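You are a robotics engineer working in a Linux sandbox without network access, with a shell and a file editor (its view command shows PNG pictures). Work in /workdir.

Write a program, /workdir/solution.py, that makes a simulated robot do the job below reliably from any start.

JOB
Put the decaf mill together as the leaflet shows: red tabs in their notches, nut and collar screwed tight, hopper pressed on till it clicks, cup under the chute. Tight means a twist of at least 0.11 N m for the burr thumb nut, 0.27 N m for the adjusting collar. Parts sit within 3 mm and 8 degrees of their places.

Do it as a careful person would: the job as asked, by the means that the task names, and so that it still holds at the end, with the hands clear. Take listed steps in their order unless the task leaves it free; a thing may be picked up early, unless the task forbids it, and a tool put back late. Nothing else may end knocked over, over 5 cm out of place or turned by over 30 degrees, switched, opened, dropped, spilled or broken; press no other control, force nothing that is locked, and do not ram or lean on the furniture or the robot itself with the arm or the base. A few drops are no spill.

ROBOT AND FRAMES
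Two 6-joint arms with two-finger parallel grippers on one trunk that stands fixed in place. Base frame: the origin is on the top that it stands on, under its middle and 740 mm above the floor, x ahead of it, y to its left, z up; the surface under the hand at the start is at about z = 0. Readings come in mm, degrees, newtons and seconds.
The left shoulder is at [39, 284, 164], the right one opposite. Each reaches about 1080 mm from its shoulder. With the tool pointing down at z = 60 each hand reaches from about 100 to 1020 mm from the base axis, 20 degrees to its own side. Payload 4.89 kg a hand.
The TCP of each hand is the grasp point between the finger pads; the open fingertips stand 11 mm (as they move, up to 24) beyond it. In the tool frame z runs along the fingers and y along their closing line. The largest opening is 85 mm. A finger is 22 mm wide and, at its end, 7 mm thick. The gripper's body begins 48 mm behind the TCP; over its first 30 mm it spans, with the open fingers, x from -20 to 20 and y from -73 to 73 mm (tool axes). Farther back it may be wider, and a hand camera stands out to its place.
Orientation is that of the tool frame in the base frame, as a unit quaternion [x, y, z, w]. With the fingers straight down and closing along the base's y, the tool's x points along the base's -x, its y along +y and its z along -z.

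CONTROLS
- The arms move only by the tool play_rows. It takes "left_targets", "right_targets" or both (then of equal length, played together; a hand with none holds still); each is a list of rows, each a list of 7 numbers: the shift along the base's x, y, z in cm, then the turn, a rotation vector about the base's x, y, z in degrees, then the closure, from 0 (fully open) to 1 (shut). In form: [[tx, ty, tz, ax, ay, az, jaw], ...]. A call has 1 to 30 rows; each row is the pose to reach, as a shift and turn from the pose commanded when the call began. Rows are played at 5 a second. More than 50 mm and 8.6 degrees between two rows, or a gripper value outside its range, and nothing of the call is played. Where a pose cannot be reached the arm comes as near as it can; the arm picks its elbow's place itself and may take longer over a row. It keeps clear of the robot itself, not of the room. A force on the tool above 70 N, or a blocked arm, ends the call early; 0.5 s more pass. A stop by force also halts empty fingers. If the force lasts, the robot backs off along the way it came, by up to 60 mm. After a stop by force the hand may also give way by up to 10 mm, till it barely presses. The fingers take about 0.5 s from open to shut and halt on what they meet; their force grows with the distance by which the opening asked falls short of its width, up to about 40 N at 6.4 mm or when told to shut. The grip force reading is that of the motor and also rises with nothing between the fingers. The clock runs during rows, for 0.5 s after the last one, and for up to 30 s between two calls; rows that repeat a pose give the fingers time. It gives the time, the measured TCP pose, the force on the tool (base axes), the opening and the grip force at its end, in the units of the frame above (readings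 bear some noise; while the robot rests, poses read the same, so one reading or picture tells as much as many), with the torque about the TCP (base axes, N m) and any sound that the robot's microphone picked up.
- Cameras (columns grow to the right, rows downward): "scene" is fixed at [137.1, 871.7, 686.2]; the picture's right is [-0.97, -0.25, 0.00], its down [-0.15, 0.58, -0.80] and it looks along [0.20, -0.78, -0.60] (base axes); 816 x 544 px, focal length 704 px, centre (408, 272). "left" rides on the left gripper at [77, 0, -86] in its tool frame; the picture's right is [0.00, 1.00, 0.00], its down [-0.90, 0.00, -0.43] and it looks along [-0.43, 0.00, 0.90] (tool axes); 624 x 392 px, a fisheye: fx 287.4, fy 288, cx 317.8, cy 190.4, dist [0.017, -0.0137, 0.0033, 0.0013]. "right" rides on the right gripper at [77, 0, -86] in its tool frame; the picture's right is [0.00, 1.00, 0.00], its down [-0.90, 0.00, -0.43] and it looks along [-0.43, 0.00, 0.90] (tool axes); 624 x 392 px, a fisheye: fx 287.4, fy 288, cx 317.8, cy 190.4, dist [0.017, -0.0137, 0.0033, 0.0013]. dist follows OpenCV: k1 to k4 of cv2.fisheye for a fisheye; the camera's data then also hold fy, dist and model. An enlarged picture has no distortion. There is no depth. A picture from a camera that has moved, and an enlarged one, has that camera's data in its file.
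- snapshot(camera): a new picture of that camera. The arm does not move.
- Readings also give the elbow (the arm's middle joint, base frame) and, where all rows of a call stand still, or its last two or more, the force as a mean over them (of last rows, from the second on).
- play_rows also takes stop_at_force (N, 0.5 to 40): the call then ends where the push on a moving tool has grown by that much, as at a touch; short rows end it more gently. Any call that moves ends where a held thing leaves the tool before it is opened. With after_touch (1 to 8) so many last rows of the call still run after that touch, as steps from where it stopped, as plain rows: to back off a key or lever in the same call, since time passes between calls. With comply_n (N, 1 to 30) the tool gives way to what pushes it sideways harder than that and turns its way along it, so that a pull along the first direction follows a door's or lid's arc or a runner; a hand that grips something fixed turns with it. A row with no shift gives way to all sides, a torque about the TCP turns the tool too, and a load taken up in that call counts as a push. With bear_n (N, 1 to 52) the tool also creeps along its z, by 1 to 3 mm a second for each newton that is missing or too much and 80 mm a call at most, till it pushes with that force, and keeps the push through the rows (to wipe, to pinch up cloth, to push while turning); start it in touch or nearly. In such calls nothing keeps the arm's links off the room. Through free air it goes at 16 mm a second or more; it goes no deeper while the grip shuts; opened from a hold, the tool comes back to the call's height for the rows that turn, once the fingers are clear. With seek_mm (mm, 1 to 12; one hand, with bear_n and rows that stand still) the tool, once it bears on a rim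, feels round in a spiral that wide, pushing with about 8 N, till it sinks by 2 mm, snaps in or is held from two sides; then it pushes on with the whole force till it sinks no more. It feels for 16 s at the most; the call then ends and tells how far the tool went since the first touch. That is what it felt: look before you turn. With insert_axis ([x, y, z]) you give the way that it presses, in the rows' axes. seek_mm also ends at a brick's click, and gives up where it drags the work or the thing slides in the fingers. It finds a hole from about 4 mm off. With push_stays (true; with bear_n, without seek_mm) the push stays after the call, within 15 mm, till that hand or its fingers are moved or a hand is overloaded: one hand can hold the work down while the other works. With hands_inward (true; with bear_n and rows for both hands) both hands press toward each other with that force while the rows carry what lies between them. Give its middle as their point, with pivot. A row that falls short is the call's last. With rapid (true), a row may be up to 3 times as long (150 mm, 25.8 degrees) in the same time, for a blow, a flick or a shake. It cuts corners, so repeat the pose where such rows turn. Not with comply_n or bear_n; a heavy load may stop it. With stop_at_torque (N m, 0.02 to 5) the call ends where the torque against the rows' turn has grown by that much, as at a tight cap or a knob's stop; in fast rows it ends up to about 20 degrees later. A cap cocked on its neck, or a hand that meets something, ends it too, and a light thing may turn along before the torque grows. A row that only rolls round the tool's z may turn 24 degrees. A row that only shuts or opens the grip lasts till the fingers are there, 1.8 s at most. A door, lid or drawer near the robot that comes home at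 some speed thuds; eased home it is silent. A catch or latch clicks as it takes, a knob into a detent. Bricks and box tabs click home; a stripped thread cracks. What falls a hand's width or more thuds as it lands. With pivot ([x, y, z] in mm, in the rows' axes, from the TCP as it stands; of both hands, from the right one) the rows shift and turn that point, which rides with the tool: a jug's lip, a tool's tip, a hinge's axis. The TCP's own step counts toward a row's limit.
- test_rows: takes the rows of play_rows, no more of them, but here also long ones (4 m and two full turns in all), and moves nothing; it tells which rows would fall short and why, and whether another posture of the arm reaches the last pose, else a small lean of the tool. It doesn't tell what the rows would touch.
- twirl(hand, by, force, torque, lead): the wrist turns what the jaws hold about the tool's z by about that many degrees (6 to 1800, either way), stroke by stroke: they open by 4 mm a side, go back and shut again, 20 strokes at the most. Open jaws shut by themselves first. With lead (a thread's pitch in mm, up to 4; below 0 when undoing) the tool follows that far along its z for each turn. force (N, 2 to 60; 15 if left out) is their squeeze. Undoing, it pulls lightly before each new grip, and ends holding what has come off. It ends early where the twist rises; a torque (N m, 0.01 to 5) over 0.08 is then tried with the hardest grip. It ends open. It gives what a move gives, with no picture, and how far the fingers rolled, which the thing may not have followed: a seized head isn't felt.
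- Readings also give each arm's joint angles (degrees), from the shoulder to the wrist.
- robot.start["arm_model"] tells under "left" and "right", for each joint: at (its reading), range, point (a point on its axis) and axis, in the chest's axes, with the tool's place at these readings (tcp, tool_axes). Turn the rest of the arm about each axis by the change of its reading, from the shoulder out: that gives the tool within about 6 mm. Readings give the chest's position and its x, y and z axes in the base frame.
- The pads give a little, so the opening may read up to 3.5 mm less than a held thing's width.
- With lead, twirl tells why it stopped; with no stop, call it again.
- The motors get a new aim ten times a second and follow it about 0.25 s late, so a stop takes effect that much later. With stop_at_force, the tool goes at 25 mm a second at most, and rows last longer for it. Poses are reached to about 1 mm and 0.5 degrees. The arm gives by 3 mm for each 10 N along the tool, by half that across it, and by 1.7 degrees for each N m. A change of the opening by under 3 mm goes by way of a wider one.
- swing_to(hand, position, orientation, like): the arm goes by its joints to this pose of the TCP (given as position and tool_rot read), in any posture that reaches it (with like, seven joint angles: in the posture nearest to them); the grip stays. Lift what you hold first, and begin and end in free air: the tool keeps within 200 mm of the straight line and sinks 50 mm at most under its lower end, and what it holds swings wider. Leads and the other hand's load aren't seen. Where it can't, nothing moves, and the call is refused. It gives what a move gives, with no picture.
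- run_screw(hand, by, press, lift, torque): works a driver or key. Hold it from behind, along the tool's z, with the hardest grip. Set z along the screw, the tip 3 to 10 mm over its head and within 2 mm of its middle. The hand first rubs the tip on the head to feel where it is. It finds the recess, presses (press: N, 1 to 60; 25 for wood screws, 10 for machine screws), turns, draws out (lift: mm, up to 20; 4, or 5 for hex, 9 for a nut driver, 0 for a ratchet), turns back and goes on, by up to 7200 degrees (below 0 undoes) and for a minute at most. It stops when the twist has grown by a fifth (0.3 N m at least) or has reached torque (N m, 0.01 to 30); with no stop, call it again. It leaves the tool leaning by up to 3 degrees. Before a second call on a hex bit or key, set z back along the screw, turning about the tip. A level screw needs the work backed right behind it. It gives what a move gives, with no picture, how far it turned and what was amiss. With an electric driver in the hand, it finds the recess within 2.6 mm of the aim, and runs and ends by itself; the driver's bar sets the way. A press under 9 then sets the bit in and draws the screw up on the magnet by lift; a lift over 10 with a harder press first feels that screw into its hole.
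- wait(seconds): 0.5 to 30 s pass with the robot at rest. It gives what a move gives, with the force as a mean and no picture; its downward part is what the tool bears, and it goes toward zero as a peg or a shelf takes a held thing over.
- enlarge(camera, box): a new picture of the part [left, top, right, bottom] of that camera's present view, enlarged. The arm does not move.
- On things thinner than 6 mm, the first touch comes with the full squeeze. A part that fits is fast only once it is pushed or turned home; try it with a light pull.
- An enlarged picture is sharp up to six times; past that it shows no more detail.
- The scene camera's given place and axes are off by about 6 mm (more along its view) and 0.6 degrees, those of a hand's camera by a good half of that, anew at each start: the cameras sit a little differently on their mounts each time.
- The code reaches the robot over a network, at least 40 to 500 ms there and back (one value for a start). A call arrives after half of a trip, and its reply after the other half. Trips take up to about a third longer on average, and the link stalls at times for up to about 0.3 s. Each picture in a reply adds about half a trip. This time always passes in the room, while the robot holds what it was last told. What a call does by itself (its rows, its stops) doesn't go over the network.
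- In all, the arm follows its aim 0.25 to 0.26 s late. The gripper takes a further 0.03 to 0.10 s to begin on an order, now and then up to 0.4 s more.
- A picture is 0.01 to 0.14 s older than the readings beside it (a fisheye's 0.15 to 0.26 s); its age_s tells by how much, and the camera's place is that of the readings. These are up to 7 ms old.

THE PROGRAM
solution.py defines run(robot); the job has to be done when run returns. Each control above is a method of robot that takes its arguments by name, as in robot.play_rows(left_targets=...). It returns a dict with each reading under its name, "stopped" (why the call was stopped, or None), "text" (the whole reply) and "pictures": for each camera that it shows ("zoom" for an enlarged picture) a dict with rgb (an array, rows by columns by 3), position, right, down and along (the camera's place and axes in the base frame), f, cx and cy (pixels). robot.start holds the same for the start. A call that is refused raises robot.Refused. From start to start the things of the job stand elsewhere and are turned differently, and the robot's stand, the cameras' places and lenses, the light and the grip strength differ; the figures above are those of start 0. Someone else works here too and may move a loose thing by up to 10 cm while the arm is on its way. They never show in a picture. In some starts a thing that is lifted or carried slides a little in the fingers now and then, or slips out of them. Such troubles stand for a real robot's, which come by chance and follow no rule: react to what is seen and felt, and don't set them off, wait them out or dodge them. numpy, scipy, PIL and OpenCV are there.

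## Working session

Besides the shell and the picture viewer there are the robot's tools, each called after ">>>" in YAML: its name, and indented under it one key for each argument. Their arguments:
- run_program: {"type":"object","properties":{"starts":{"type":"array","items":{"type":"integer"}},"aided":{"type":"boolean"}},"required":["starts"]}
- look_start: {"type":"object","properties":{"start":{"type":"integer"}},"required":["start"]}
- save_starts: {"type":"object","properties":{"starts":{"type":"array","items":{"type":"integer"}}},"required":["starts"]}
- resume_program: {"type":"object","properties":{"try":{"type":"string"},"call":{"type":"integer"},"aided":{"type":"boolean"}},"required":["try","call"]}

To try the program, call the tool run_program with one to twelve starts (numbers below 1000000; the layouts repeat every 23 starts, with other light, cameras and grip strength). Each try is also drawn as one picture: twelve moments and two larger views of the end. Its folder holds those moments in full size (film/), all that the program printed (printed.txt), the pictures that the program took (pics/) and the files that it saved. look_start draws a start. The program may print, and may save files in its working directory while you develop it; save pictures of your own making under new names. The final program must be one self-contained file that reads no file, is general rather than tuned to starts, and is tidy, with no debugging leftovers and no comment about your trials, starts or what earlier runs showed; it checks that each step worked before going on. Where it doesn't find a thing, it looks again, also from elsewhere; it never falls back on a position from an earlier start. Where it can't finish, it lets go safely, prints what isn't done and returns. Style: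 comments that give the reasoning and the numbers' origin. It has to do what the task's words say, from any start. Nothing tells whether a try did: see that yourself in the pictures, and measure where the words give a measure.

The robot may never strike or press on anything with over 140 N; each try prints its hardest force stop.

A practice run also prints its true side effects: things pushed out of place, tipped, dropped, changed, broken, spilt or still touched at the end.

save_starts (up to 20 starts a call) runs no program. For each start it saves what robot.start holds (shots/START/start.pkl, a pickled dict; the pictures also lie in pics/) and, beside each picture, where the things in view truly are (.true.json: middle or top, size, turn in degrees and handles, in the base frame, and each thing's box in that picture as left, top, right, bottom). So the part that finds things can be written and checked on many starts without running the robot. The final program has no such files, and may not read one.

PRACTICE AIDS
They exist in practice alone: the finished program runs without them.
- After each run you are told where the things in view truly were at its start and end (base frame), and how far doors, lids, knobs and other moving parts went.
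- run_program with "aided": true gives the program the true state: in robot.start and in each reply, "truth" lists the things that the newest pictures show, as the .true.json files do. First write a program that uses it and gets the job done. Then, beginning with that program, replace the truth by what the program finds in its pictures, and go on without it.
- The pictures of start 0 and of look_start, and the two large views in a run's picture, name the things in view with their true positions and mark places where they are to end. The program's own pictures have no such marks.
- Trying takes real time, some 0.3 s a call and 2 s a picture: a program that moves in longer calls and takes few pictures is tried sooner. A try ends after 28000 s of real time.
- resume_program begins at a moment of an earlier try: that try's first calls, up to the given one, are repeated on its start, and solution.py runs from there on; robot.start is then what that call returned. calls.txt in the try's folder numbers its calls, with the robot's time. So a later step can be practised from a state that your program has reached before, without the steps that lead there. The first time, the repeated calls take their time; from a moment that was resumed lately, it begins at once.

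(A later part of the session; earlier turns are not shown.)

```bash
cd /workdir; cat src/5_rig.py
```

```text
class Rig:
    """The robot's controls, in poses of the base frame, with paths kept clear of the room."""

    ROOMY = 14  # mm kept from everything on the way; long moves end up to 3 mm off
    SHY = 18  # and so much more from the big links, or the robot's own guard stops the arm short
    BULGE = 32  # the forearm's end touches things so much sooner than its outline suggests
    DRAWN_IN = np.array([0.0, -25, 100, 75, 90, 0])  # joint angles of an arm at rest

    def __init__(self, robot):
        self.robot, self.now = robot, robot.start
        self.jaw = {hand: float(np.clip(1 - self.gap(hand) / 85, 0, 1)) for hand in HANDS}
        self.held = dict.fromkeys(HANDS)  # a part's name and its pose in the tool frame
        self.room = {}  # name: list of Blocks
        self.floor, self.wall = 0.0, np.inf  # the wrist and hand stay above this height, and short of this x
        self.mounts = {hand: Pose() for hand in HANDS}  # true camera, seen from the stated one
        self.lens = {hand: robot.start["pictures"][hand] for hand in HANDS}
        self.camera = {hand: self.tool(hand).inverse() @ camera_pose(self.lens[hand]) for hand in HANDS}
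        self.random = np.random.default_rng(0)
        self.at_rest = True
        self.latched = False  # by ear: the hopper snaps as its catch takes, and pops as it lets go

    # --- readings

    def tool(self, hand):
        return Pose(self.now[hand + "_position"], Rotation.from_quat(self.now[hand + "_tool_rot"]).as_matrix())

    def joints(self, hand):
        return np.delete(np.array(self.now[hand + "_joint angles"], float), 2)  # the third is a dummy

    def gap(self, hand):
        return float(self.now[hand + "_finger_gap"])

    def force(self, hand):
        return np.array(self.now[hand + "_force"], float)

    def call(self, control, **arguments):
        """Work a control; gives the reason for a stop, or None."""
        try:
            self.now = getattr(self.robot, control)(**arguments)
        except self.robot.Refused as refusal:
            raise Trouble(f"{control} was refused: {refusal}") from refusal
        self.at_rest = control == "wait"
        for sound in re.findall("snap|pop", str(self.now.get("heard"))):
            self.latched = sound == "snap"
        if "left the tool" in (self.now["stopped"] or ""):
            raise Trouble("it slipped out of the fingers")
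        return self.now["stopped"]

    # --- pictures

    def aiming(self, hand, point, R, distance, up=0.0, right=0.0):
        """The tool pose that has `point` on the camera's axis, or so many degrees off it."""
        return Pose(point - R @ self.camera[hand](distance * (turn(up * X + right * Y) @ Z)), R)

    def rest(self):
        """A picture is 0.2 s older than its readings, and after a move the arm still settles."""
        if not self.at_rest:
            self.call("wait", seconds=0.5)

    def enlarge(self, hand, box):
        self.rest()
        box = np.clip(np.round(box), 0, [624, 392, 624, 392]).astype(int).tolist()
        data = self.robot.enlarge(camera=hand, box=box)["pictures"]["zoom"]
        # The camera's place and the TCP's are read with biases of their own, up to a millimetre
        # apart, so all goes by the TCP's. The camera's axes, though, come with more digits.
        tool = Pose(self.tool(hand).p, camera_pose(data).R @ self.camera[hand].R.T)
        return Picture({**data, "position": tool(self.camera[hand].p)}, hand, self.mounts, tool, self.gap(hand))

    def photo(self, hand, point, radius):
        """An enlarged picture of the ball of this radius round a point."""
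        q = (self.tool(hand) @ self.camera[hand] @ self.mounts[hand]).inverse()(point)
        lens = self.lens[hand]
        off_axis = np.arctan2(np.hypot(q[0], q[1]), q[2])  # the fisheye is equidistant to 1 %
        middle = np.array([lens["cx"], lens["cy"]]) + lens["f"] * off_axis * unit(q[:2])
        half = np.clip(lens["f"] * np.arctan(radius / norm(q)), 48, 150)  # 48: no more detail below
        middle = np.clip(middle, half, np.array([624, 392]) - half)
        return self.enlarge(hand, np.concatenate([middle - half, middle + half]))

    # --- moves

    def rows(self, hand, start, poses):
        return {hand + "_targets": [[*((pose.p - start.p) / 10).tolist(), *turn_of(pose.R @ start.R.T).tolist(),
                                     self.jaw[hand]] for pose in poses]}

    def allows(self, hand, poses):
        """Whether the robot's own guard would let the tool through these poses."""
        return "every row is in reach" in self.robot.test_rows(**self.rows(hand, self.tool(hand), poses))["text"]

    def play(self, hand, poses, **options):
        """Run through tool poses; gives the reason for a stop, or None."""
        poses = [self.tool(hand), *poses]
        for first in range(1, len(poses), 30):
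            if self.call("play_rows", **self.rows(hand, poses[first - 1], poses[first:first + 30]), **options):
                break
        return self.now["stopped"]

    def line(self, hand, goal, step=20.0, degrees=6.0, **options):
        """Go straight to a pose, `step` mm or `degrees` a row (rows are 0.2 s)."""
        start = self.tool(hand)
        count = int(np.ceil(max(norm(goal.p - start.p) / step, norm(turn_of(goal.R @ start.R.T)) / degrees, 1)))
        return self.play(hand, [start.toward(goal, k / count) for k in range(1, count + 1)], **options)

    def glide(self, hand, goal, step=20.0, **options):
        """A line through what should be free air."""
        stopped = self.line(hand, goal, step, **options)
        if stopped or norm(self.tool(hand).p - goal.p) > 6:
            raise Trouble(f"the {hand} hand was held up on its way ({stopped or 'out of reach'})")

    def settle(self, hand, goal):
        """Each move ends up to a millimetre off, so correct by the readings, ever more gently."""
        for attempt in range(5):
            tool = self.tool(hand)
            off = (goal.p - tool.p) @ goal.R
            if norm(off * [1, 1, 0.5]) < 0.55 + 0.15 * attempt and norm(turn_of(goal.R @ tool.R.T)) < 0.6:
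                return
            self.glide(hand, tool.toward(goal, 0.5 if attempt else 0.9), step=4)

    def grip(self, hand, opening):
        self.jaw[hand] = float(np.clip(1 - opening / 85, 0, 1))
        self.play(hand, [self.tool(hand)])

    def bear(self, hand, force, poses, **options):
        """Bear straight down through these poses, and then take the load off again."""
        self.play(hand, poses, bear_n=force, insert_axis=[0, 0, -1], **options)
        # The arm has given way: by 3 mm for 10 N along the tool, and by half that across it.
        tool = self.tool(hand)
        self.play(hand, [tool.shifted(tool.R @ (self.force(hand) @ tool.R * [0.15, 0.15, 0.3]))])

    def open_wide(self, hand):
        if self.gap(hand) < 80 and not self.held[hand]:
            self.rise(hand)
            self.grip(hand, 85)

    # --- paths

    def fence(self, ahead):
        """Keep the arms short of a wall ahead, and on the right within 250 mm of the arm's base."""
        self.wall = ahead
        self.room["walls"] = [Block(Pose(), (ahead, -3000, -100), (3000, 3000, 3000)),
                              Block(Pose(), (-3000, -3000, -100), (3000, -670, 3000))]

    def carried(self, hand):
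        """Balls, in the tool frame, that fill the hand and what it holds."""
        balls = hand_balls(self.gap(hand))
        return np.vstack([balls, part_balls(*self.held[hand])]) if self.held[hand] else balls

    def clearance(self, hand, joints, carried=None, ignore=(), partner=True, floor=None):
        """For rows of joint angles, the least distance (mm) to the room, the robot and itself."""
        carried = self.carried(hand) if carried is None else carried
        centres, radii, link = arm_balls(hand, joints, carried)
        least = self._apart(centres, radii, link >= 3, centres, radii + self.SHY, link <= 1)
        least = np.minimum(least, self._apart(centres, radii, link == 4, centres, radii, link == 2))
        balls, size, of = arm_balls(other(hand), self.joints(other(hand)), self.carried(other(hand)))
        counted = (of >= 0) if partner else np.arange(len(of)) < 4  # its first four cannot make way
        least = np.minimum(least, self._apart(centres, radii + self.SHY / 2 * (link <= 2), link >= 0,
                                              balls, size + self.SHY * (of <= 2), counted))
        floor = self.floor if floor is None else floor
        floors = np.where(radii > 8, max(floor, BOARD_BOX[1][2]), floor)  # only the fingertips go lower than a board
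        least = np.minimum(least, (centres[:, :, 2] - radii - floors)[:, link > 1].min(axis=1))
        moving = centres[:, link > 0]
        things = [block for name, blocks in self.room.items() if name not in ignore for block in blocks]
        for blocks, size in ((MAST + FEET, radii), (things, radii + self.BULGE * (link == 2))):
            for block in blocks:
                least = np.minimum(least, (block.distance(moving) - size[link > 0]).min(axis=1))
        # Rows can only steer the arm while its wrist is well ahead of the base's axis.
        side, _, _, palm = links(joints)[:4]
        return np.minimum(least, np.sum((palm - BASE) * np.cross(side, Z), axis=1) - 70)

    @staticmethod
    def _apart(a, size_a, of_a, b, size_b, of_b):
        a, b = a[:, of_a], b[:, of_b]
        squares = (a * a).sum(-1)[:, :, None] + (b * b).sum(-1)[:, None] - 2 * a @ b.transpose(0, 2, 1)
        return (np.sqrt(np.maximum(squares, 0)) - size_a[of_a][:, None] - size_b[of_b]).min(axis=(1, 2))

    def rate(self, hand, tools, **conditions):
        """The clearance of each tool pose; far below zero for those out of reach."""
        found = [joints_for(hand, tool) for tool in tools]
        reached = [k for k, q in enumerate(found) if q is not None]
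        least = np.full(len(tools), -999.0)
        for first in range(0, len(reached), 200):
            batch = reached[first:first + 200]
            least[batch] = self.clearance(hand, np.array([found[k] for k in batch]), **conditions)
        return least

    def effort(self, hand, tools):
        """How far the joints have to turn, in all, to each of these reachable poses."""
        return np.abs([joints_for(hand, tool) for tool in tools] - self.joints(hand)) @ [1, 1, 1, 0.5, 0.5, 0.4]

    def find_path(self, hand, goal, partner=True):
        """Joint waypoints to `goal`: direct, else over the top, else by two growing trees."""
        start = self.joints(hand)
        near_ends = np.minimum(self.clearance(hand, np.array([start, goal]), partner=partner), self.ROOMY) - 1

        def free(a, b):
            way = np.linspace(a, b, int(np.abs(b - a) @ [1, 1, 0.8, 0.4, 0.4, 0.15] / 1.2) + 2)
            # Near an end that is itself tight, ask for no more room than that end has.
            needed = [room + 0.7 * np.abs(way - end)[:, :5].max(axis=1) for room, end in zip(near_ends, (start, goal))]
            return np.all(self.clearance(hand, way, partner=partner) >= np.minimum(np.minimum(*needed), self.ROOMY - 1))

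        def raised(joints, height):
            tool = tool_at(hand, joints)
            high = joints_for(hand, tool.shifted(Z * max(height - tool.p[2], 0)))
            return joints if high is None else high

        def shortened(path):
            short = [path[0]]
            while len(path) > 1:
                path = path[next(k for k in range(len(path) - 1, 0, -1) if k == 1 or free(path[0], path[k])):]
                short.append(path[0])
            return short

        for height in (0, 150, 240, 330, 420):
            path = [start, raised(start, height), raised(goal, height), goal]
            if all(free(a, b) for a, b in zip(path, path[1:])):
                return shortened(path)
        trees = [[[start]], [[goal]]]  # each entry is a whole path from its root
        low = np.maximum(np.minimum(start, goal) - [50, 50, 50, 70, 25, 40], LOWEST)
        high = np.minimum(np.maximum(start, goal) + [50, 30, 30, 50, 25, 40], HIGHEST)
        for k in range(700):
            target = self.random.uniform(low, high)
            branch = min(trees[k % 2], key=lambda path: norm(path[-1] - target))
            reach = target - branch[-1]
            target = branch[-1] + reach * min(1, self.random.uniform(10, 60) / norm(reach))
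            if free(branch[-1], target):
                trees[k % 2].append(branch + [target])
                facing = min(trees[1 - k % 2], key=lambda path: norm(path[-1] - target))
                if free(facing[-1], target):
                    path = branch + [target] + facing[::-1]
                    return shortened(path[::-1] if k % 2 else path)
        raise NoWay(f"no clear path for the {hand} arm")

    def follow(self, hand, path, speed):
        """Play joint waypoints as rows of at most `speed` mm, easing in and out of each leg."""
        poses, true_start = [], self.tool(hand)
        for a, b in zip(path, path[1:]):
            fine = [tool_at(hand, q) for q in np.linspace(a, b, 25)]
            effort = np.cumsum([0] + [max(norm(v.p - u.p) / speed, norm(turn_of(v.R @ u.R.T)) / 7.5,
                                          np.abs(b - a)[:4].max() / 24 / 7.0, 1e-6) for u, v in zip(fine, fine[1:])])
            count = int(np.ceil(effort[-1])) + 1
            strides = np.array([0.5] + [1] * (count - 2) + [0.5])
            shares = np.interp(np.cumsum(strides) / strides.sum() * effort[-1], effort, np.linspace(0, 1, 25))
            poses += [tool_at(hand, a + share * (b - a)) for share in shares]
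        slip = true_start.p - tool_at(hand, path[0]).p  # the joints read to 0.1 degree only
        stopped = self.play(hand, [pose.shifted(slip) for pose in poses])
        if stopped or norm(self.tool(hand).p - poses[-1].p) > 12:
            raise Trouble(f"the {hand} arm did not get where it was sent ({stopped})")

    def make_way(self, hand, tools):
        """Park the other arm, by the smallest move, where it leaves these tool poses free."""
        idle = other(hand)
        wanted = [q for q in (joints_for(hand, tool) for tool in tools) if q is not None]
        centres, radii, _ = arm_balls(hand, np.array(wanted), self.carried(hand))
        centres, radii = centres.reshape(1, -1, 3), np.tile(radii, len(wanted))

        def room_left(joints):
            balls, size, link = arm_balls(idle, joints, self.carried(idle))
            return self._apart(balls, size, link >= 0, centres, radii, radii > 0)

        present = self.joints(idle)
        enough = min(65, 0.9 * min(np.hypot(*(centres[0] - BASE * MIRROR[idle])[:, :2].T) - radii - 64))
        if room_left(present)[0] >= enough:
            return
        # Postures with the tool pointing down: an easy one, a drawn-in one and two upright ones.
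        parks = np.array([(pan, lean, bend, lean + bend, 90, np.clip(present[5], -90, 90))
                          for pan in range(-150, 151, 15)
                          for lean, bend in ((-15, 95), (-35, 105), (-25, 60), (-5, 25))], float)
        parks = parks[self.clearance(idle, parks) > 30]
        left = np.array([room_left(park)[0] for park in parks])
        cost = np.abs(parks - present) @ [1, 0.5, 0.5, 0, 0, 0] + 20 * np.maximum(enough - left, 0)
        cost += 300 * (parks[:, 0] < -80)  # there the shoulder swings out beyond what has been looked at
        for park in parks[np.argsort(cost)[:3]]:
            try:
                return self.follow(idle, self.find_path(idle, park), 42)
            except NoWay:
                continue
        raise NoWay(f"the {idle} arm cannot get out of the way")

    def lifted(self, hand, tool):
        """The pose straight above, at which all that the hand carries is at travelling height."""
        balls = self.carried(hand)
        return tool.shifted(Z * max(self.floor + self.ROOMY + 1 - np.min(tool(balls[:, :3])[:, 2] - balls[:, 3]), 0))

    def way_up(self, hand, tool, enough=1, **conditions):
        """The room on the way up from a pose, and the shift that this way starts with: none if there
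        is `enough` room straight up, else one that slants away from what is there."""
        out = 45 * unit(np.cross(tool.R[:, 1], Z))  # this way, open fingers slide off a part
        slants = [35 * Z, 35 * Z + out, 35 * Z - out]
        tools = [tool.shifted(shift) for slant in slants
                 for shift in (slant / 2, slant, slant + 30 * Z, slant + 60 * Z)]
        room = self.rate(hand, tools, partner=False, floor=-15, **conditions).reshape(3, -1).min(axis=1)
        return (room.max(), slants[room.argmax()]) if room[0] <= enough and room.max() > 1 else (room[0], 0 * Z)

    def rise(self, hand):
        """Go up to travelling height, or as far as the robot's guard allows."""
        # Next to the robot's body the guard may balk; short rows that lead away from it then pass.
        for step, enough in ((20, 1), (5, 40)):
            tool = self.tool(hand)
            if self.lifted(hand, tool).p[2] < tool.p[2] + 4:
                return
            slant = self.way_up(hand, tool, enough)[1]
            stopped = slant.any() and self.line(hand, tool.shifted(slant), 6)
            if stopped or self.line(hand, self.lifted(hand, self.tool(hand)), step):
                raise Trouble(f"the {hand} hand was held up on its way up")

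    def withdraw(self, hand):
        """Draw the arm in, high up on its own side."""
        self.rise(hand)
        try:
            path = self.find_path(hand, self.DRAWN_IN)
        except NoWay:  # the other arm bars the way: have it clear the one that would else be open
            path = self.find_path(hand, self.DRAWN_IN, partner=False)
            self.make_way(hand, [tool_at(hand, q) for a, b in zip(path, path[1:]) for q in np.linspace(a, b, 12)])
            path = self.find_path(hand, self.DRAWN_IN)
        self.follow(hand, path, 30)

    def travel(self, hand, goal, then=()):
        """Go to a tool pose by a clear path; `then` are poses that are to be free afterwards.

        Below travelling height the hand goes only straight up, or feels its way straight down."""
        above = self.lifted(hand, goal)
        joints = joints_for(hand, above)
        if joints is None:
            raise Trouble(f"a pose is out of the {hand} arm's reach")
        self.rise(hand)
        for crowded in (False, True):
            try:
                self.make_way(hand, [above, goal, *then])
                path = self.find_path(hand, joints)
                break
            except NoWay:
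                if crowded:
                    raise
                self.withdraw(hand)  # with the arms close together, each may block the other
        self.follow(hand, path, 30 if self.held[hand] else 42)
        if above.p[2] > goal.p[2] + 1:
            self.glide(hand, goal, stop_at_force=6)
```

```bash
cd /workdir; cat src/7_job.py
```

```text
# ---------------------------------------------------------------------------------------------
# The job. Each part is looked at, taken, brought over the mill, set in, driven home, let go of
# and looked at again. Whatever goes wrong on the way raises Trouble, and the step starts afresh.
# ---------------------------------------------------------------------------------------------

# Height of the foot where the thread takes, its pitch, and the twist to end with: a third or
# more above what the task calls tight (0.11 and 0.27 N m). Both threads are right-handed.
THREADS = {"nut": (164, 1.25, 0.17), "collar": (133, 2.0, 0.36)}
TRIES = 14  # for each part; one that lies upside down takes three
SEARCHES = 3  # a part that so many whole searches do not find is given up
LEAN_OVER, LEAN_UNDER = 58, 36  # how far the hand can lean at the table, its camera over or under it


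class Grasp:
    """A hand that closes on a part to `width`; `local` is the tool's pose in the part's frame.

    Gripped askew, a part may turn between the pads till it is only `least` wide."""

    def __init__(self, hand, local, width, merit, least=np.inf):
        self.hand, self.local, self.width, self.merit = hand, local, width, merit
        self.opening, self.least = min(width + 12, 85), min(width, least)

    def cramped(self, shape):
        """Whether the part would meet the links or the palm before the pads meet it."""
        points, boxes = self.local.inverse()(shape.hull)[:, None], finger_boxes(self.width)
        return np.all((points > boxes[:, 0] + 3) & (points < boxes[:, 1] - 3), axis=-1).any()

    def on(self, part, ground):
        """The tool's pose, and by how much it had to be drawn back to clear the blocks of the ground."""
        tool = part @ self.local
        tips = np.vstack([tool([(x, side * (gap / 2 + y), tip_reach(gap)) for x in (-11, 0, 11) for y in (-1, 9)
                                for side in (-1, 1)]) for gap in (self.width, self.opening)])
        backs = np.arange(0, 30, 0.5)
        clear = np.min([block.distance(tips - backs[:, None, None] * tool.axis).min(axis=1)
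                        for block in ground], axis=0)
        back = min(backs[clear >= 1.4], default=backs[-1])
        return tool.shifted(-back * tool.axis), back


class Job:
    def __init__(self, robot):
        self.rig = Rig(robot)
        self.scene = Scene(self.rig)
        self.failed = []  # hand and tool pose of grasps that led to trouble
        self.hand, self.grasp = None, None  # the hand at work, and its latest grasp
        self.unsure = False  # after any trouble, things may no longer be where they were seen
        self.handled = False  # whether the part in question has been touched yet
        self.lost_at_mill = False  # and whether it was over the mill when that went wrong

    def run(self):
        for name, part in PARTS.items():
            if not self.persist(name):
                break  # the parts after it would cover its place
            print(f"{part.title}: in place")
            for _ in range(3):
                if "hopper" in self.scene.fitted and not self.rig.latched:
                    with contextlib.suppress(Trouble):
                        self.click_again()
        for hand in HANDS:
            with contextlib.suppress(Trouble):
                self.rig.withdraw(hand)
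        missing = [part.title for name, part in PARTS.items() if name not in self.scene.fitted]
        if "hopper" in self.scene.fitted and not self.rig.latched:
            missing.append("the hopper's click")
        print("Not done: " + ", ".join(missing) if missing else "The mill is put together.")

    def persist(self, name):
        """Work at a part till it is in place; gives whether it is."""
        self.failed, self.handled, self.lost_at_mill = [], False, False
        searches = 0
        for _ in range(TRIES):
            try:
                if self.mount(name):
                    return True
            except Trouble as trouble:
                print(f"{PARTS[name].title}: {trouble}")
                self.unsure = True
                self.recover()
                searches += isinstance(trouble, Unseen)
                if searches == SEARCHES:
                    break
        return False

    def mount(self, name):
        """Gives True when the part is in place, False if it has only been freed or turned over so far."""
        scene = self.scene
        if self.unsure or name not in scene.at:
            scene.seek(name, self.handled, self.lost_at_mill)
            self.unsure = False
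        try:
            lay = self.take(name)
        except Crowded:
            self.move_neighbour(name)
            return False
        if angle(lay.axis, Z) > STANDING:
            self.lift()
            self.set_down()
            return False
        if name == "cup":
            self.lift()
            self.serve()
        else:
            if not (self.begun(name, lay) and self.goes_in(name)):
                self.lift()
                self.set_in(name)
            self.drive_home(name)
        self.let_go()
        # The clear hopper hardly shows on the mill, but its click says that it is in its place.
        if not (name == "hopper" or scene.inspect(self.hand, name) or scene.inspect(other(self.hand), name)):
            raise Trouble("it is not seen to sit in its place")
        scene.fitted.append(name)
        scene.note_mill(scene.mill)
        return True

    def move_neighbour(self, name):
        """Take away the loose part that is nearest to one that no hand can get at."""
        at = self.scene.at
        hull = at[name](PARTS[name].shape.hull)
        gap, nearest = min(((self.rig.room[near][0].distance(hull).min(), near) for near in at if near != name),
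                           default=(np.inf, None))
        if gap > 35:  # a finger and its links need no more
            raise Trouble("no hand can get at it")
        self.take(nearest)
        self.lift()
        self.set_down()

    def begun(self, name, pose):
        """Whether a part is on its way into its place, so that it must not be pulled at."""
        off = pose.p - self.scene.place_of(name).p
        return norm(off[:2]) < 3 and angle(pose.axis, Z) < 6 and pose.p[2] < PARTS[name].entry - 1.5

    def recover(self):
        """Empty the hand, without dropping what it holds, and bring it up into free air."""
        rig, hand = self.rig, self.hand
        if hand is None:
            return
        self.lost_at_mill = self.handled and norm((rig.tool(hand).p - self.scene.mill.p)[:2]) < 130
        for attempt in range(4):
            with contextlib.suppress(Trouble):
                rig.call("wait", seconds=1.0)  # for what has fallen to come to rest
                if rig.held[hand] and rig.gap(hand) > self.grasp.least - 5 and attempt < 3:
                    name, pose = rig.held[hand][0], rig.tool(hand) @ rig.held[hand][1]
                    if attempt == 2:  # no free spot can be reached: down, till it rests on something
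                        rig.line(hand, rig.tool(hand).shifted(-Z * pose.p[2]), 4, stop_at_force=3)
                    elif not self.begun(name, pose):
                        self.lift()
                        return self.set_down()
                return self.let_go()

    # --- taking a part

    def ways_to_grip(self, name, hand):
        """Grasps for a part that stands."""
        part, grasps = PARTS[name], []
        # Next to the mill the hand must lean away from it, and with the cup away from the chute.
        # Next to a board's edge it helps to grip with one side of the pads. Leaning pads grip with
        # their lower side, unless the upper one would then meet what the part stands against.
        styles = [(0, 0), (-56, -6)] + [(way * lean, way * aside) for way in (1, -1)
                                        for lean, aside in ((0, 5), (14, 6), (28, 6), (42, 6), (28, -2))]
        for lean, aside in [(lean, 0) for lean in (18, 30, 45, 60, -30, -45, -60)] if name == "cup" else styles:
            R = DOWN @ turn(-lean * Y)
            crossing = (part.tips + (11 - abs(aside)) * abs(np.sin(np.radians(lean))) * (name != "cup")) * Z
            grip = Pose(crossing - R @ (aside, 0, tip_reach(part.width)), R)
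            merit = -abs(lean) / 5 - abs(aside) / 2 - 9 * (lean * aside < 0)
            if name == "cup":
                grip = grip.shifted(10 * (Z + grip.axis))
                merit += self.cup_route(hand, grip)[0]
            # The ring is best held with a tab toward the camera, which can then check its turn.
            grasps += [Grasp(hand, turned @ grip, part.width, merit + 5 * abs(turned.R[1, 0]) * (name == "ring"))
                       for turned in spun(range(0, 360, 15))]
        return grasps

    def ways_to_pick_up(self, name, hand):
        """Grasps for a part that has fallen over.

        It is turned back about the closing line, so the tool leans away from where the top is to
        go. Where there is no room for that, any other grasp can at least take it to a free spot."""
        part, pose, grasps = PARTS[name], self.scene.at[name], []
        needed, hull = self.turning_over(name, pose.axis), pose(part.shape.hull)
        flat = pose(part.waist)[2] - hull[:, 2].min() < 0.7 * part.shape.radius
        for skew, lean, side in itertools.product(range(0, 360, 15), (0, 15, 27, 36, 46, 56), (0, 180)):
            R = turn((heading(pose.axis) + skew) * Z) @ turn(lean * Y) @ upright(side)
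            depth, along = min(part.shape.radius / 3, 8), R[:, 1] @ pose.axis
            if skew % 90 == 0 and abs(along) > 0.85:  # by its ends: flat on the pads, which are 37 mm long
                R, depth = swing(R[:, 1], along * pose.axis) @ R, min(depth, 32 - part.shape.radius)
            across = (hull - pose(part.waist)) @ R[:, 1]
            width = np.ptp(across)
            # Leaning pads reach a part that lies flat with their lower side.
            aside = 6 * np.sign(R[2, 0]) * (lean > 20 and flat)
            local = (aside, (across.min() + across.max()) / 2, depth - tip_reach(width))
            tool = pose.inverse() @ Pose(pose(part.waist) + R @ local, R)
            if skew == 0 or pose.axis[2] < -0.97 and abs(R[:, 1] @ pose.axis) < 0.06:
                turned = min(lean + (LEAN_OVER if side else LEAN_UNDER), needed)
                grasps.append(Grasp(hand, tool, 2 * part.shape.radius, turned - needed - abs(lean - needed / 2) / 10))
            elif width < 81:
                merit = -needed - lean / 10 - 10 * abs(np.sin(np.radians(2 * skew)))
                grasps.append(Grasp(hand, tool, width, merit, least=min(part.shape.height, 2 * part.shape.radius)))
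        return [grasp for grasp in grasps if not grasp.cramped(part.shape)]

    @staticmethod
    def turning_over(name, axis):
        """How far a fallen part is turned in one go: it falls the last 15 degrees by itself. One
        that is upside down is laid on its side first, unless it is too flat to lie there."""
        shape, tilt = PARTS[name].shape, angle(axis, Z)
        # The collar's weight is 13 of its 18 mm up. Let go of between 65 and 89 degrees, it rocks back
        # with enough swing to land on its head, so it is stood on its edge, just past the square.
        if name == "collar" and tilt > 145:
            return tilt - 93
        return min(tilt - 15, 80 if shape.height > 1.15 * shape.radius else 112)

    def approach(self, name, tool):
        """Poses on the way to a grasp: over it, where the last picture is taken, and at it."""
        clear = tip_reach(0) + 4 - np.min((self.scene.at[name](PARTS[name].shape.hull) - tool.p) @ tool.axis)
        poses = [tool.shifted(-back * tool.axis) for back in (clear + 16, clear, clear / 2, 0)]
        return [poses[0].shifted(Z * rise) for rise in (70, 35)] + poses

    def ground(self, name):
        """What the fingertips must stay off. In its place, a part leaves them less room than the
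        blocks would ask for, but enough."""
        pose = self.scene.at[name]
        return self.scene.slabs() if pose.p[2] < 100 or self.begun(name, pose) else self.scene.solids()

    def choose_grasp(self, name, preferred=None):
        """The grasp that best combines its own merit with room, depth and a wrist in mid range."""
        rig, part, pose, ground = self.rig, PARTS[name], self.scene.at[name], self.ground(name)
        ways = self.ways_to_pick_up if angle(pose.axis, Z) > STANDING else self.ways_to_grip
        grasps = [grasp for hand in HANDS for grasp in ways(name, hand)]
        for grasp in grasps:
            grasp.merit += 2 * np.tanh(pose.p[1] * MIRROR[grasp.hand][1] / 100) + 5 * (grasp.hand == preferred) - sum(
                8 * np.exp(-norm(turn_of(pose.R @ grasp.local.R @ R.T)) / 40)
                for hand, R in self.failed if hand == grasp.hand)
        best, chosen = -np.inf, None
        for grasp in sorted(grasps, key=lambda grasp: -grasp.merit):
            if grasp.merit <= best:
                break
            tool, back = grasp.on(pose, ground)
            merit = grasp.merit - 25 * back / (part.shape.height - part.tips)
            if merit > best and back < 0.6 * (part.shape.height - part.tips):
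                around = {"carried": hand_balls(grasp.opening),
                          "ignore": (name, "stack") if pose.p[2] > 100 else (name,)}
                room = rig.rate(grasp.hand, self.approach(name, tool), partner=False, floor=-15, **around).min()
                room = min(room, rig.way_up(grasp.hand, tool, **around)[0]) if room > 1 else room
                merit += min(room - 10, 0) - abs(joints_for(grasp.hand, tool)[5]) / 60 if room > 1 else -np.inf
                best, chosen = (merit, grasp) if merit > best else (best, chosen)
        if chosen is None:
            raise Crowded("no hand can get at it")
        return chosen

    def take(self, name):
        """Close a hand on the part, where it lies; gives its pose."""
        rig, scene, pictures, hand = self.rig, self.scene, {}, None
        for attempt in range(9):
            grasp = self.choose_grasp(name, hand)
            self.hand = hand = grasp.hand
            if hand not in pictures:  # a hand goes only by what its own camera has seen
                pictures[hand] = scene.examine(hand, name)
                continue
            self.grasp, way = grasp, self.approach(name, grasp.on(scene.at[name], self.ground(name))[0])
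            self.failed.append((hand, way[0].R))
            rig.travel(hand, way[0], way)
            rig.grip(hand, grasp.opening)
            # The hand may come down 2 mm off, so it wants that much room from the guard, if it is to be had.
            if rig.allows(hand, way + [way[-1].shifted(off) for off in circle(2 * (attempt < 5), 0, 4)]):
                break
        else:
            raise Trouble("the arm cannot get down to it")
        rig.glide(hand, way[2], stop_at_force=6)
        scene.confirm(hand, name, pictures[hand])
< truncated lines 271-287 >
...entre the part between them and set it square
            held = held.turned(swing(held.axis, held.axis * [1, 0, 1]), held(PARTS[name].middle))
            held = Pose(held.p * [1, 0, 1], held.R)
        rig.held[hand] = name, held
        scene.forget(name)
        return pose

    def lift(self):
        """Raise the held part clear of the table's things, or of the mill if it is over that."""
        rig, hand = self.rig, self.hand
        tool = rig.tool(hand)
        foot = (tool @ rig.held[hand][1]).p
        local = self.scene.mill.inverse()(foot)
        if foot[2] > 100 and norm(local[:2]) < 80:
            rig.glide(hand, tool.shifted(Z * max(self.scene.top() + 22 - foot[2], 1)), 8, stop_at_force=12)
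        elif foot[2] < 70 and norm(local[:2] - (HOLDER, 0)) < 24:  # from under the chute
            rig.glide(hand, tool.shifted(Z * (PARTS["cup"].seat + RIDGE + 3 - foot[2])), 4)
            rig.glide(hand, rig.tool(hand).shifted(self.scene.mill.R[:, 0] * (HOLDER + 30 - local[0])), 8)
        elif rig.line(hand, tool.shifted(12 * unit(Z - tool.axis)), 6):  # a leaning hand also draws back
            raise Trouble("it does not come up")
        rig.rise(hand)

    def look_in_hand(self):
        """See how the part sits in the fingers: as it was gripped, unless another pose, slid or
        swung between the pads, fits clearly better."""
        rig, hand = self.rig, self.hand
        name, held = rig.held[hand]
        part = PARTS[name]
        picture = rig.photo(hand, (rig.tool(hand) @ held)(part.middle), part.shape.span + 10)
        tool = picture.tool
        found = fit([picture], part.shape, tool @ held, [2, 2, 2, 1.5, 1.5, 0.01], (1.5, 1, 0.6))
        pads = Z * (tip_reach(rig.gap(hand)) - 6)
        stances = [tool @ held.turned(turn(swung * Y), pads) for swung in range(-30, 31, 3)]
        slides = np.array([(x, 0, z) for x in np.arange(-8, 8.1, 0.8) for z in np.arange(-6, 12.1, 1.5)]) @ tool.R.T
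        for _, pose in best_places([picture], part.shape, stances, slides, 0.7, 3, 2):
            slid = fit([picture], part.shape, pose, [2, 2, 2, 2, 2, 0.01], (1.5, 1, 0.6))
            found = slid if slid.support > found.support + 0.08 else found
        if found.support < 0.8 * part.shape.clear:
            raise Trouble("it is not seen in the fingers")
        seen = tool.inverse() @ (name == "ring" and with_tabs_seen([picture], found.pose) or found.pose)
        # One picture places it to a millimetre, and so did its grasp: where they agree, take the mean.
        agree = norm(seen.p - held.p) < 2.5 and norm(turn_of(seen.R @ held.R.T)) < 2
        rig.held[hand] = name, held.toward(seen, 0.5) if agree else seen

    @staticmethod
    def way_out(tool):
        return [tool.shifted(rise * Z - 25 * tool.axis) for rise in (0, 35, 70)]

    def let_go(self):
        """Open a little and draw the fingers back into free air."""
        rig, hand = self.rig, self.hand
        held, rig.held[hand] = rig.held[hand], None
        rig.grip(hand, min(max(rig.gap(hand), self.grasp.width if self.grasp else 0) + 8, 85))
        tool = rig.tool(hand)
        if tool.p[2] < rig.floor:
            rig.line(hand, self.way_out(tool)[0], 8)
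        elif self.scene.mill and norm((tool.p - self.scene.mill.p)[:2]) < 80:
            top = max(self.scene.top(), (tool @ held[1]).p[2] + PARTS[held[0]].shape.height if held else 0)
            rig.glide(hand, tool.shifted(Z * max(top + 45 - tool.p[2], 1)), 8)
        rig.rise(hand)

    def free_spot(self, tool, size):
        """A roomy, level spot nearby for a part of this size. `tool` is the tool's pose when the
        part rests on the origin; gives its pose at the spot."""
        rig, scene, hand = self.rig, self.scene, self.hand
        spots, rim = scene.on_ground(grid((330, 0, 0), (210, 350), 35)), circle(size + 18, 0, 12)
        spots = spots[[np.ptp(scene.on_ground(spot + rim)[:, 2]) == 0 and spot[2] < 10 for spot in spots]]
        space = np.min([block.distance(spots + 5 * Z) for block in MAST + FEET + sum(rig.room.values(), [])], axis=0)
        merit = np.minimum(space, 130) - np.linalg.norm(spots - rig.tool(hand).p, axis=1) / 10
        ranked = [spots[k] for k in np.argsort(-merit) if space[k] > size + 15]
        for enough in (14, 4):
            for spot in ranked:
                options = [Pose(spot) @ turned @ tool for turned in spun(range(0, 360, 30))]
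                room = np.min([rig.rate(hand, [option.shifted(rise * Z) for option in options], partner=False,
                                        floor=-20, carried=hand_balls(rig.gap(hand) + 8))
                               for rise in (0, 50, 110)], axis=0)
                if room.max() > enough:
                    options = list(itertools.compress(options, room > enough))
                    return options[np.argmin(rig.effort(hand, options))]
        raise Trouble("there is no free spot to put it down")

    def set_down(self):
        """Put the held part on a free spot of the table, turned toward upright as far as the
        hand can lean."""
        rig, scene, hand = self.rig, self.scene, self.hand
        name, held = rig.held[hand]
        part, tool = PARTS[name], rig.tool(hand)
        level = swing(tool.R[:, 1], tool.R[:, 1] * [1, 1, 0]) @ tool.R
        axis = level @ held.axis
        most = self.turning_over(name, axis) if angle(axis, Z) > STANDING else angle(axis, Z)
        ways = [turn(sign * share * level[:, 1]) @ level for share in np.linspace(0, most, 12) for sign in (-1, 1)]
        R = min((R for R in ways
                 if angle(R[:, 2], -Z) < 1 + (LEAN_OVER if R[2, 0] > 0 else LEAN_UNDER) or R is ways[0]),
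                key=lambda R: angle(R @ held.axis, Z) + angle(R[:, 2], -Z) / 20)
        goal = self.free_spot(Pose(part.shape.resting(R @ held.axis).p - R @ held.p, R), part.shape.span)
        rig.travel(hand, goal.shifted(16 * Z), [goal])
        rig.line(hand, goal.shifted(-8 * Z), 2, stop_at_force=3)
        pose = rig.tool(hand) @ held
        self.let_go()
        settled = Z if angle(pose.axis, Z) < 75 else unit(pose.axis * [1, 1, 0])
        scene.note(name, part.shape.resting(settled).shifted(scene.on_ground(pose(part.middle)[None])[0]))

    # --- at the mill

    def foot(self):
        """Where the held part's foot is, in the mill's frame."""
        return (self.scene.mill.inverse() @ self.rig.tool(self.hand) @ self.rig.held[self.hand][1]).p

    def tool_for(self, foot, spin):
        """The tool pose that holds the part upright, with its foot at this place of the mill's frame."""
        return self.scene.mill @ Pose(foot, turn(spin * Z)) @ self.rig.held[self.hand][1].inverse()

    def set_in(self, name):
        """Lower the part into its place till it rests there, or on the start of its thread."""
        rig, scene, hand, part = self.rig, self.scene, self.hand, PARTS[name]
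        height = scene.top() + 24
        for _ in range(3):
            # From 55 mm aside the camera looks past the part, nearly straight down on the seat.
            spins = np.array([0, 180]) if name == "ring" else np.arange(0, 360, 15)
            overs = [self.tool_for(height * Z, spin) for spin in spins]
            views = [over.shifted(15 * Z - 55 * unit(over.R[:, 0] * [1, 1, 0])) for over in overs]
            room = np.min([rig.rate(hand, tools, partner=False, ignore=("stack",)) for tools in
                           (overs, views, [self.tool_for(part.entry * Z, spin) for spin in spins])], axis=0)
            if room.max() < 3:
                raise Trouble("it cannot be brought over the mill as it is held")
            # With the wrist near the middle of its range, it can turn both ways.
            best = np.argmax([min(clear, 16) - abs(joints_for(hand, over)[5]) / 30 if clear >= 3 else -99
                              for clear, over in zip(room, overs)])
            spin = spins[best]
            rig.travel(hand, views[best], [self.tool_for(part.seat * Z, spin + way) for way in (-90, 0, 90)])
            scene.look_at_mill(hand)
            rig.glide(hand, self.tool_for(height * Z, spin), 15)
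            self.look_in_hand()
            if self.lower(name, spin):
                return
            self.lift()
        raise Trouble("it does not go into its place")

    def press(self, force, rows=8, **options):
        """Bear straight down; gives how far the part sank."""
        before = self.foot()[2]
        self.rig.bear(self.hand, force, [self.rig.tool(self.hand)] * rows, **options)
        return before - self.foot()[2]

    def holds(self):
        """Whether the part withstands a light pull: 5 mm up would take some 15 N."""
        return bool(self.rig.line(self.hand, self.rig.tool(self.hand).shifted(5 * Z), 1, stop_at_force=4))

    def goes_in(self, name):
        """Bear down lightly till the part sinks no more; is it then where it should be?"""
        part = PARTS[name]
        goal = THREADS[name][0] if name in THREADS else part.seat + 3 * (name == "hopper")
        while self.press(7, int(np.clip(8 + self.foot()[2] - goal, 8, 30))) > 1 and self.foot()[2] > goal + 1:
            pass
        # A part that has missed its fit stands 4 mm too high at least; a threaded one only 2 to 3.
        return part.seat - 3.5 < self.foot()[2] < goal + 2.3 and (name not in THREADS or self.holds())

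    def lower(self, name, spin):
        rig, hand, part = self.rig, self.hand, PARTS[name]
        if self.foot()[2] > 172 and part.entry < 160:  # a wide part first passes over the shaft
            rig.glide(hand, self.tool_for(171 * Z, spin), 8, stop_at_force=8)
        rig.line(hand, self.tool_for((part.entry + 4) * Z, spin), 5, stop_at_force=8)
        if self.foot()[2] > part.entry + 7:
            return False
        rig.settle(hand, self.tool_for((part.entry + 4) * Z, spin))
        if name == "lid":  # at 3 mm a second, as a knock on its rim unlatches the hopper
            rig.line(hand, self.tool_for((part.seat - 1) * Z, spin), 0.6, stop_at_force=2)
        if self.goes_in(name):
            return True
        self.press(9, seek_mm=3)
        for way in (5, -10, 15, -20) if name == "ring" else ():  # its tabs may rest beside their notches
            if self.foot()[2] > part.seat + 2.3:
                tool, foot = rig.tool(hand), self.scene.mill(self.foot())
                rig.bear(hand, 5, [tool.turned(turn(degrees * Z), foot) for degrees in np.linspace(0, way, abs(way))])
        return self.goes_in(name)

    def drive_home(self, name):
        if name in THREADS:
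            self.screw(name)
        for force in (12, 18, 24) if name in ("hopper", "lid") else ():
            if not self.rig.latched:
                self.press(force)
        if name == "hopper" and not self.rig.latched:
            raise Trouble("it does not click home")

    def click_again(self):
        """A push from aside can unlatch the hopper. Press it home with the fingertips: on its rim
        or, shut, on the knob of its lid."""
        rig, scene = self.rig, self.scene
        opening = 0 if "lid" in scene.fitted else 68
        place = scene.mill.p + Z * (scene.top() + tip_reach(opening) + 12)
        ways = [(hand, Pose(place, upright(yaw))) for hand in HANDS for yaw in range(0, 360, 30)]
        merit = [min(rig.rate(hand, [tool], partner=False, ignore=("stack",))[0], 25) + (hand == self.hand)
                 for hand, tool in ways]
        hand, tool = ways[np.argmax(merit)]
        rig.travel(hand, tool.shifted(30 * Z), [tool])
        rig.grip(hand, opening)
        rig.glide(hand, tool, 8, stop_at_force=5)
        rig.settle(hand, tool)
        rig.bear(hand, 13, [rig.tool(hand)] * 14)
        rig.glide(hand, tool.shifted(30 * Z), 8)

    def screw(self, name):
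        rig, hand, part = self.rig, self.hand, PARTS[name]
        start, pitch, torque = THREADS[name]
        tool = rig.tool(hand)
        # The wrist turns about its own axis, which must be the thread's; else grip the part anew.
        true = Pose([*self.scene.mill.p[:2], self.foot()[2] + part.tips + tip_reach(part.width)],
                    swing(tool.axis, -Z) @ tool.R)
        if norm(true.p - tool.p) > 1.8 or angle(tool.axis, -Z) > 2:
            rig.grip(hand, part.width + 10)
            rig.glide(hand, true, 3)
            rig.settle(hand, true)
        for _ in range(int((start - part.seat) / pitch / 2) + 3):
            stopped = rig.call("twirl", hand=hand, by=720, force=25, torque=torque, lead=pitch)
            rig.jaw[hand] = 1 - rig.gap(hand) / 85
            if "rose to the torque" in (stopped or ""):
                return
        raise Trouble("it does not come tight")

    # --- the cup

    def cup_route(self, hand, grip):
        """The best way to bring the cup under the chute, with the tool at `grip` in the cup's frame:
        its merit, the cup's spin, and the places in the mill's frame that its foot passes.

        It comes down beside the chute and goes in 3 mm over the holder's ridge, which is 5 mm under
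        the chute's lip."""
        home, routes, tools = np.array([HOLDER, 0, PARTS["cup"].seat]), [], []
        over = home + (RIDGE + 3) * Z
        entries = (112, 0), (104, 30), (104, -30), (82, 46), (82, -46)
        for aside, entry in itertools.product(range(-60, 61, 15), entries):
            spin = aside - heading(-grip.axis)
            way = np.array([(*entry, 120), (*entry, 70), (*entry, over[2]), over, home])
            routes.append((-(abs(aside) + abs(entry[1])) / 40, spin, way))
            tools += [self.scene.mill @ Pose(foot, turn(spin * Z)) @ grip for foot in way]
            tools += self.way_out(tools[-1])
        room = self.rig.rate(hand, tools, carried=hand_balls(PARTS["cup"].width + 8), partner=False, floor=0,
                             ignore=("cup",)).reshape(len(routes), -1).min(axis=1)
        return max(((merit + min(clear, 8) if clear > 1 else -np.inf, spin, way)
                    for (merit, spin, way), clear in zip(routes, room)), key=lambda route: route[0])

    def serve(self):
        rig, scene, hand = self.rig, self.scene, self.hand
        scene.look_at_holder(hand)
        self.look_in_hand()
        merit, spin, way = self.cup_route(hand, rig.held[hand][1].inverse())
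        if merit == -np.inf:
            raise Trouble("it cannot be brought under the chute as it is held")
        rig.travel(hand, self.tool_for(way[0], spin), [self.tool_for(foot, spin) for foot in way])
        self.look_in_hand()
        for foot in way[1:4]:
            rig.glide(hand, self.tool_for(foot, spin), 5, stop_at_force=6)
        rig.settle(hand, self.tool_for(way[3], spin))
        rig.line(hand, self.tool_for(way[4] - 4 * Z, spin), 1.5, stop_at_force=3)
        # Caught on the ridge's edge, it slides down with a push; from its top the way is felt for.
        for feeling in ({}, {"seek_mm": 4}):
            if self.foot()[2] > way[4][2] + RIDGE / 2:
                self.press(8, **feeling)


def run(robot):
    Job(robot).run()
```

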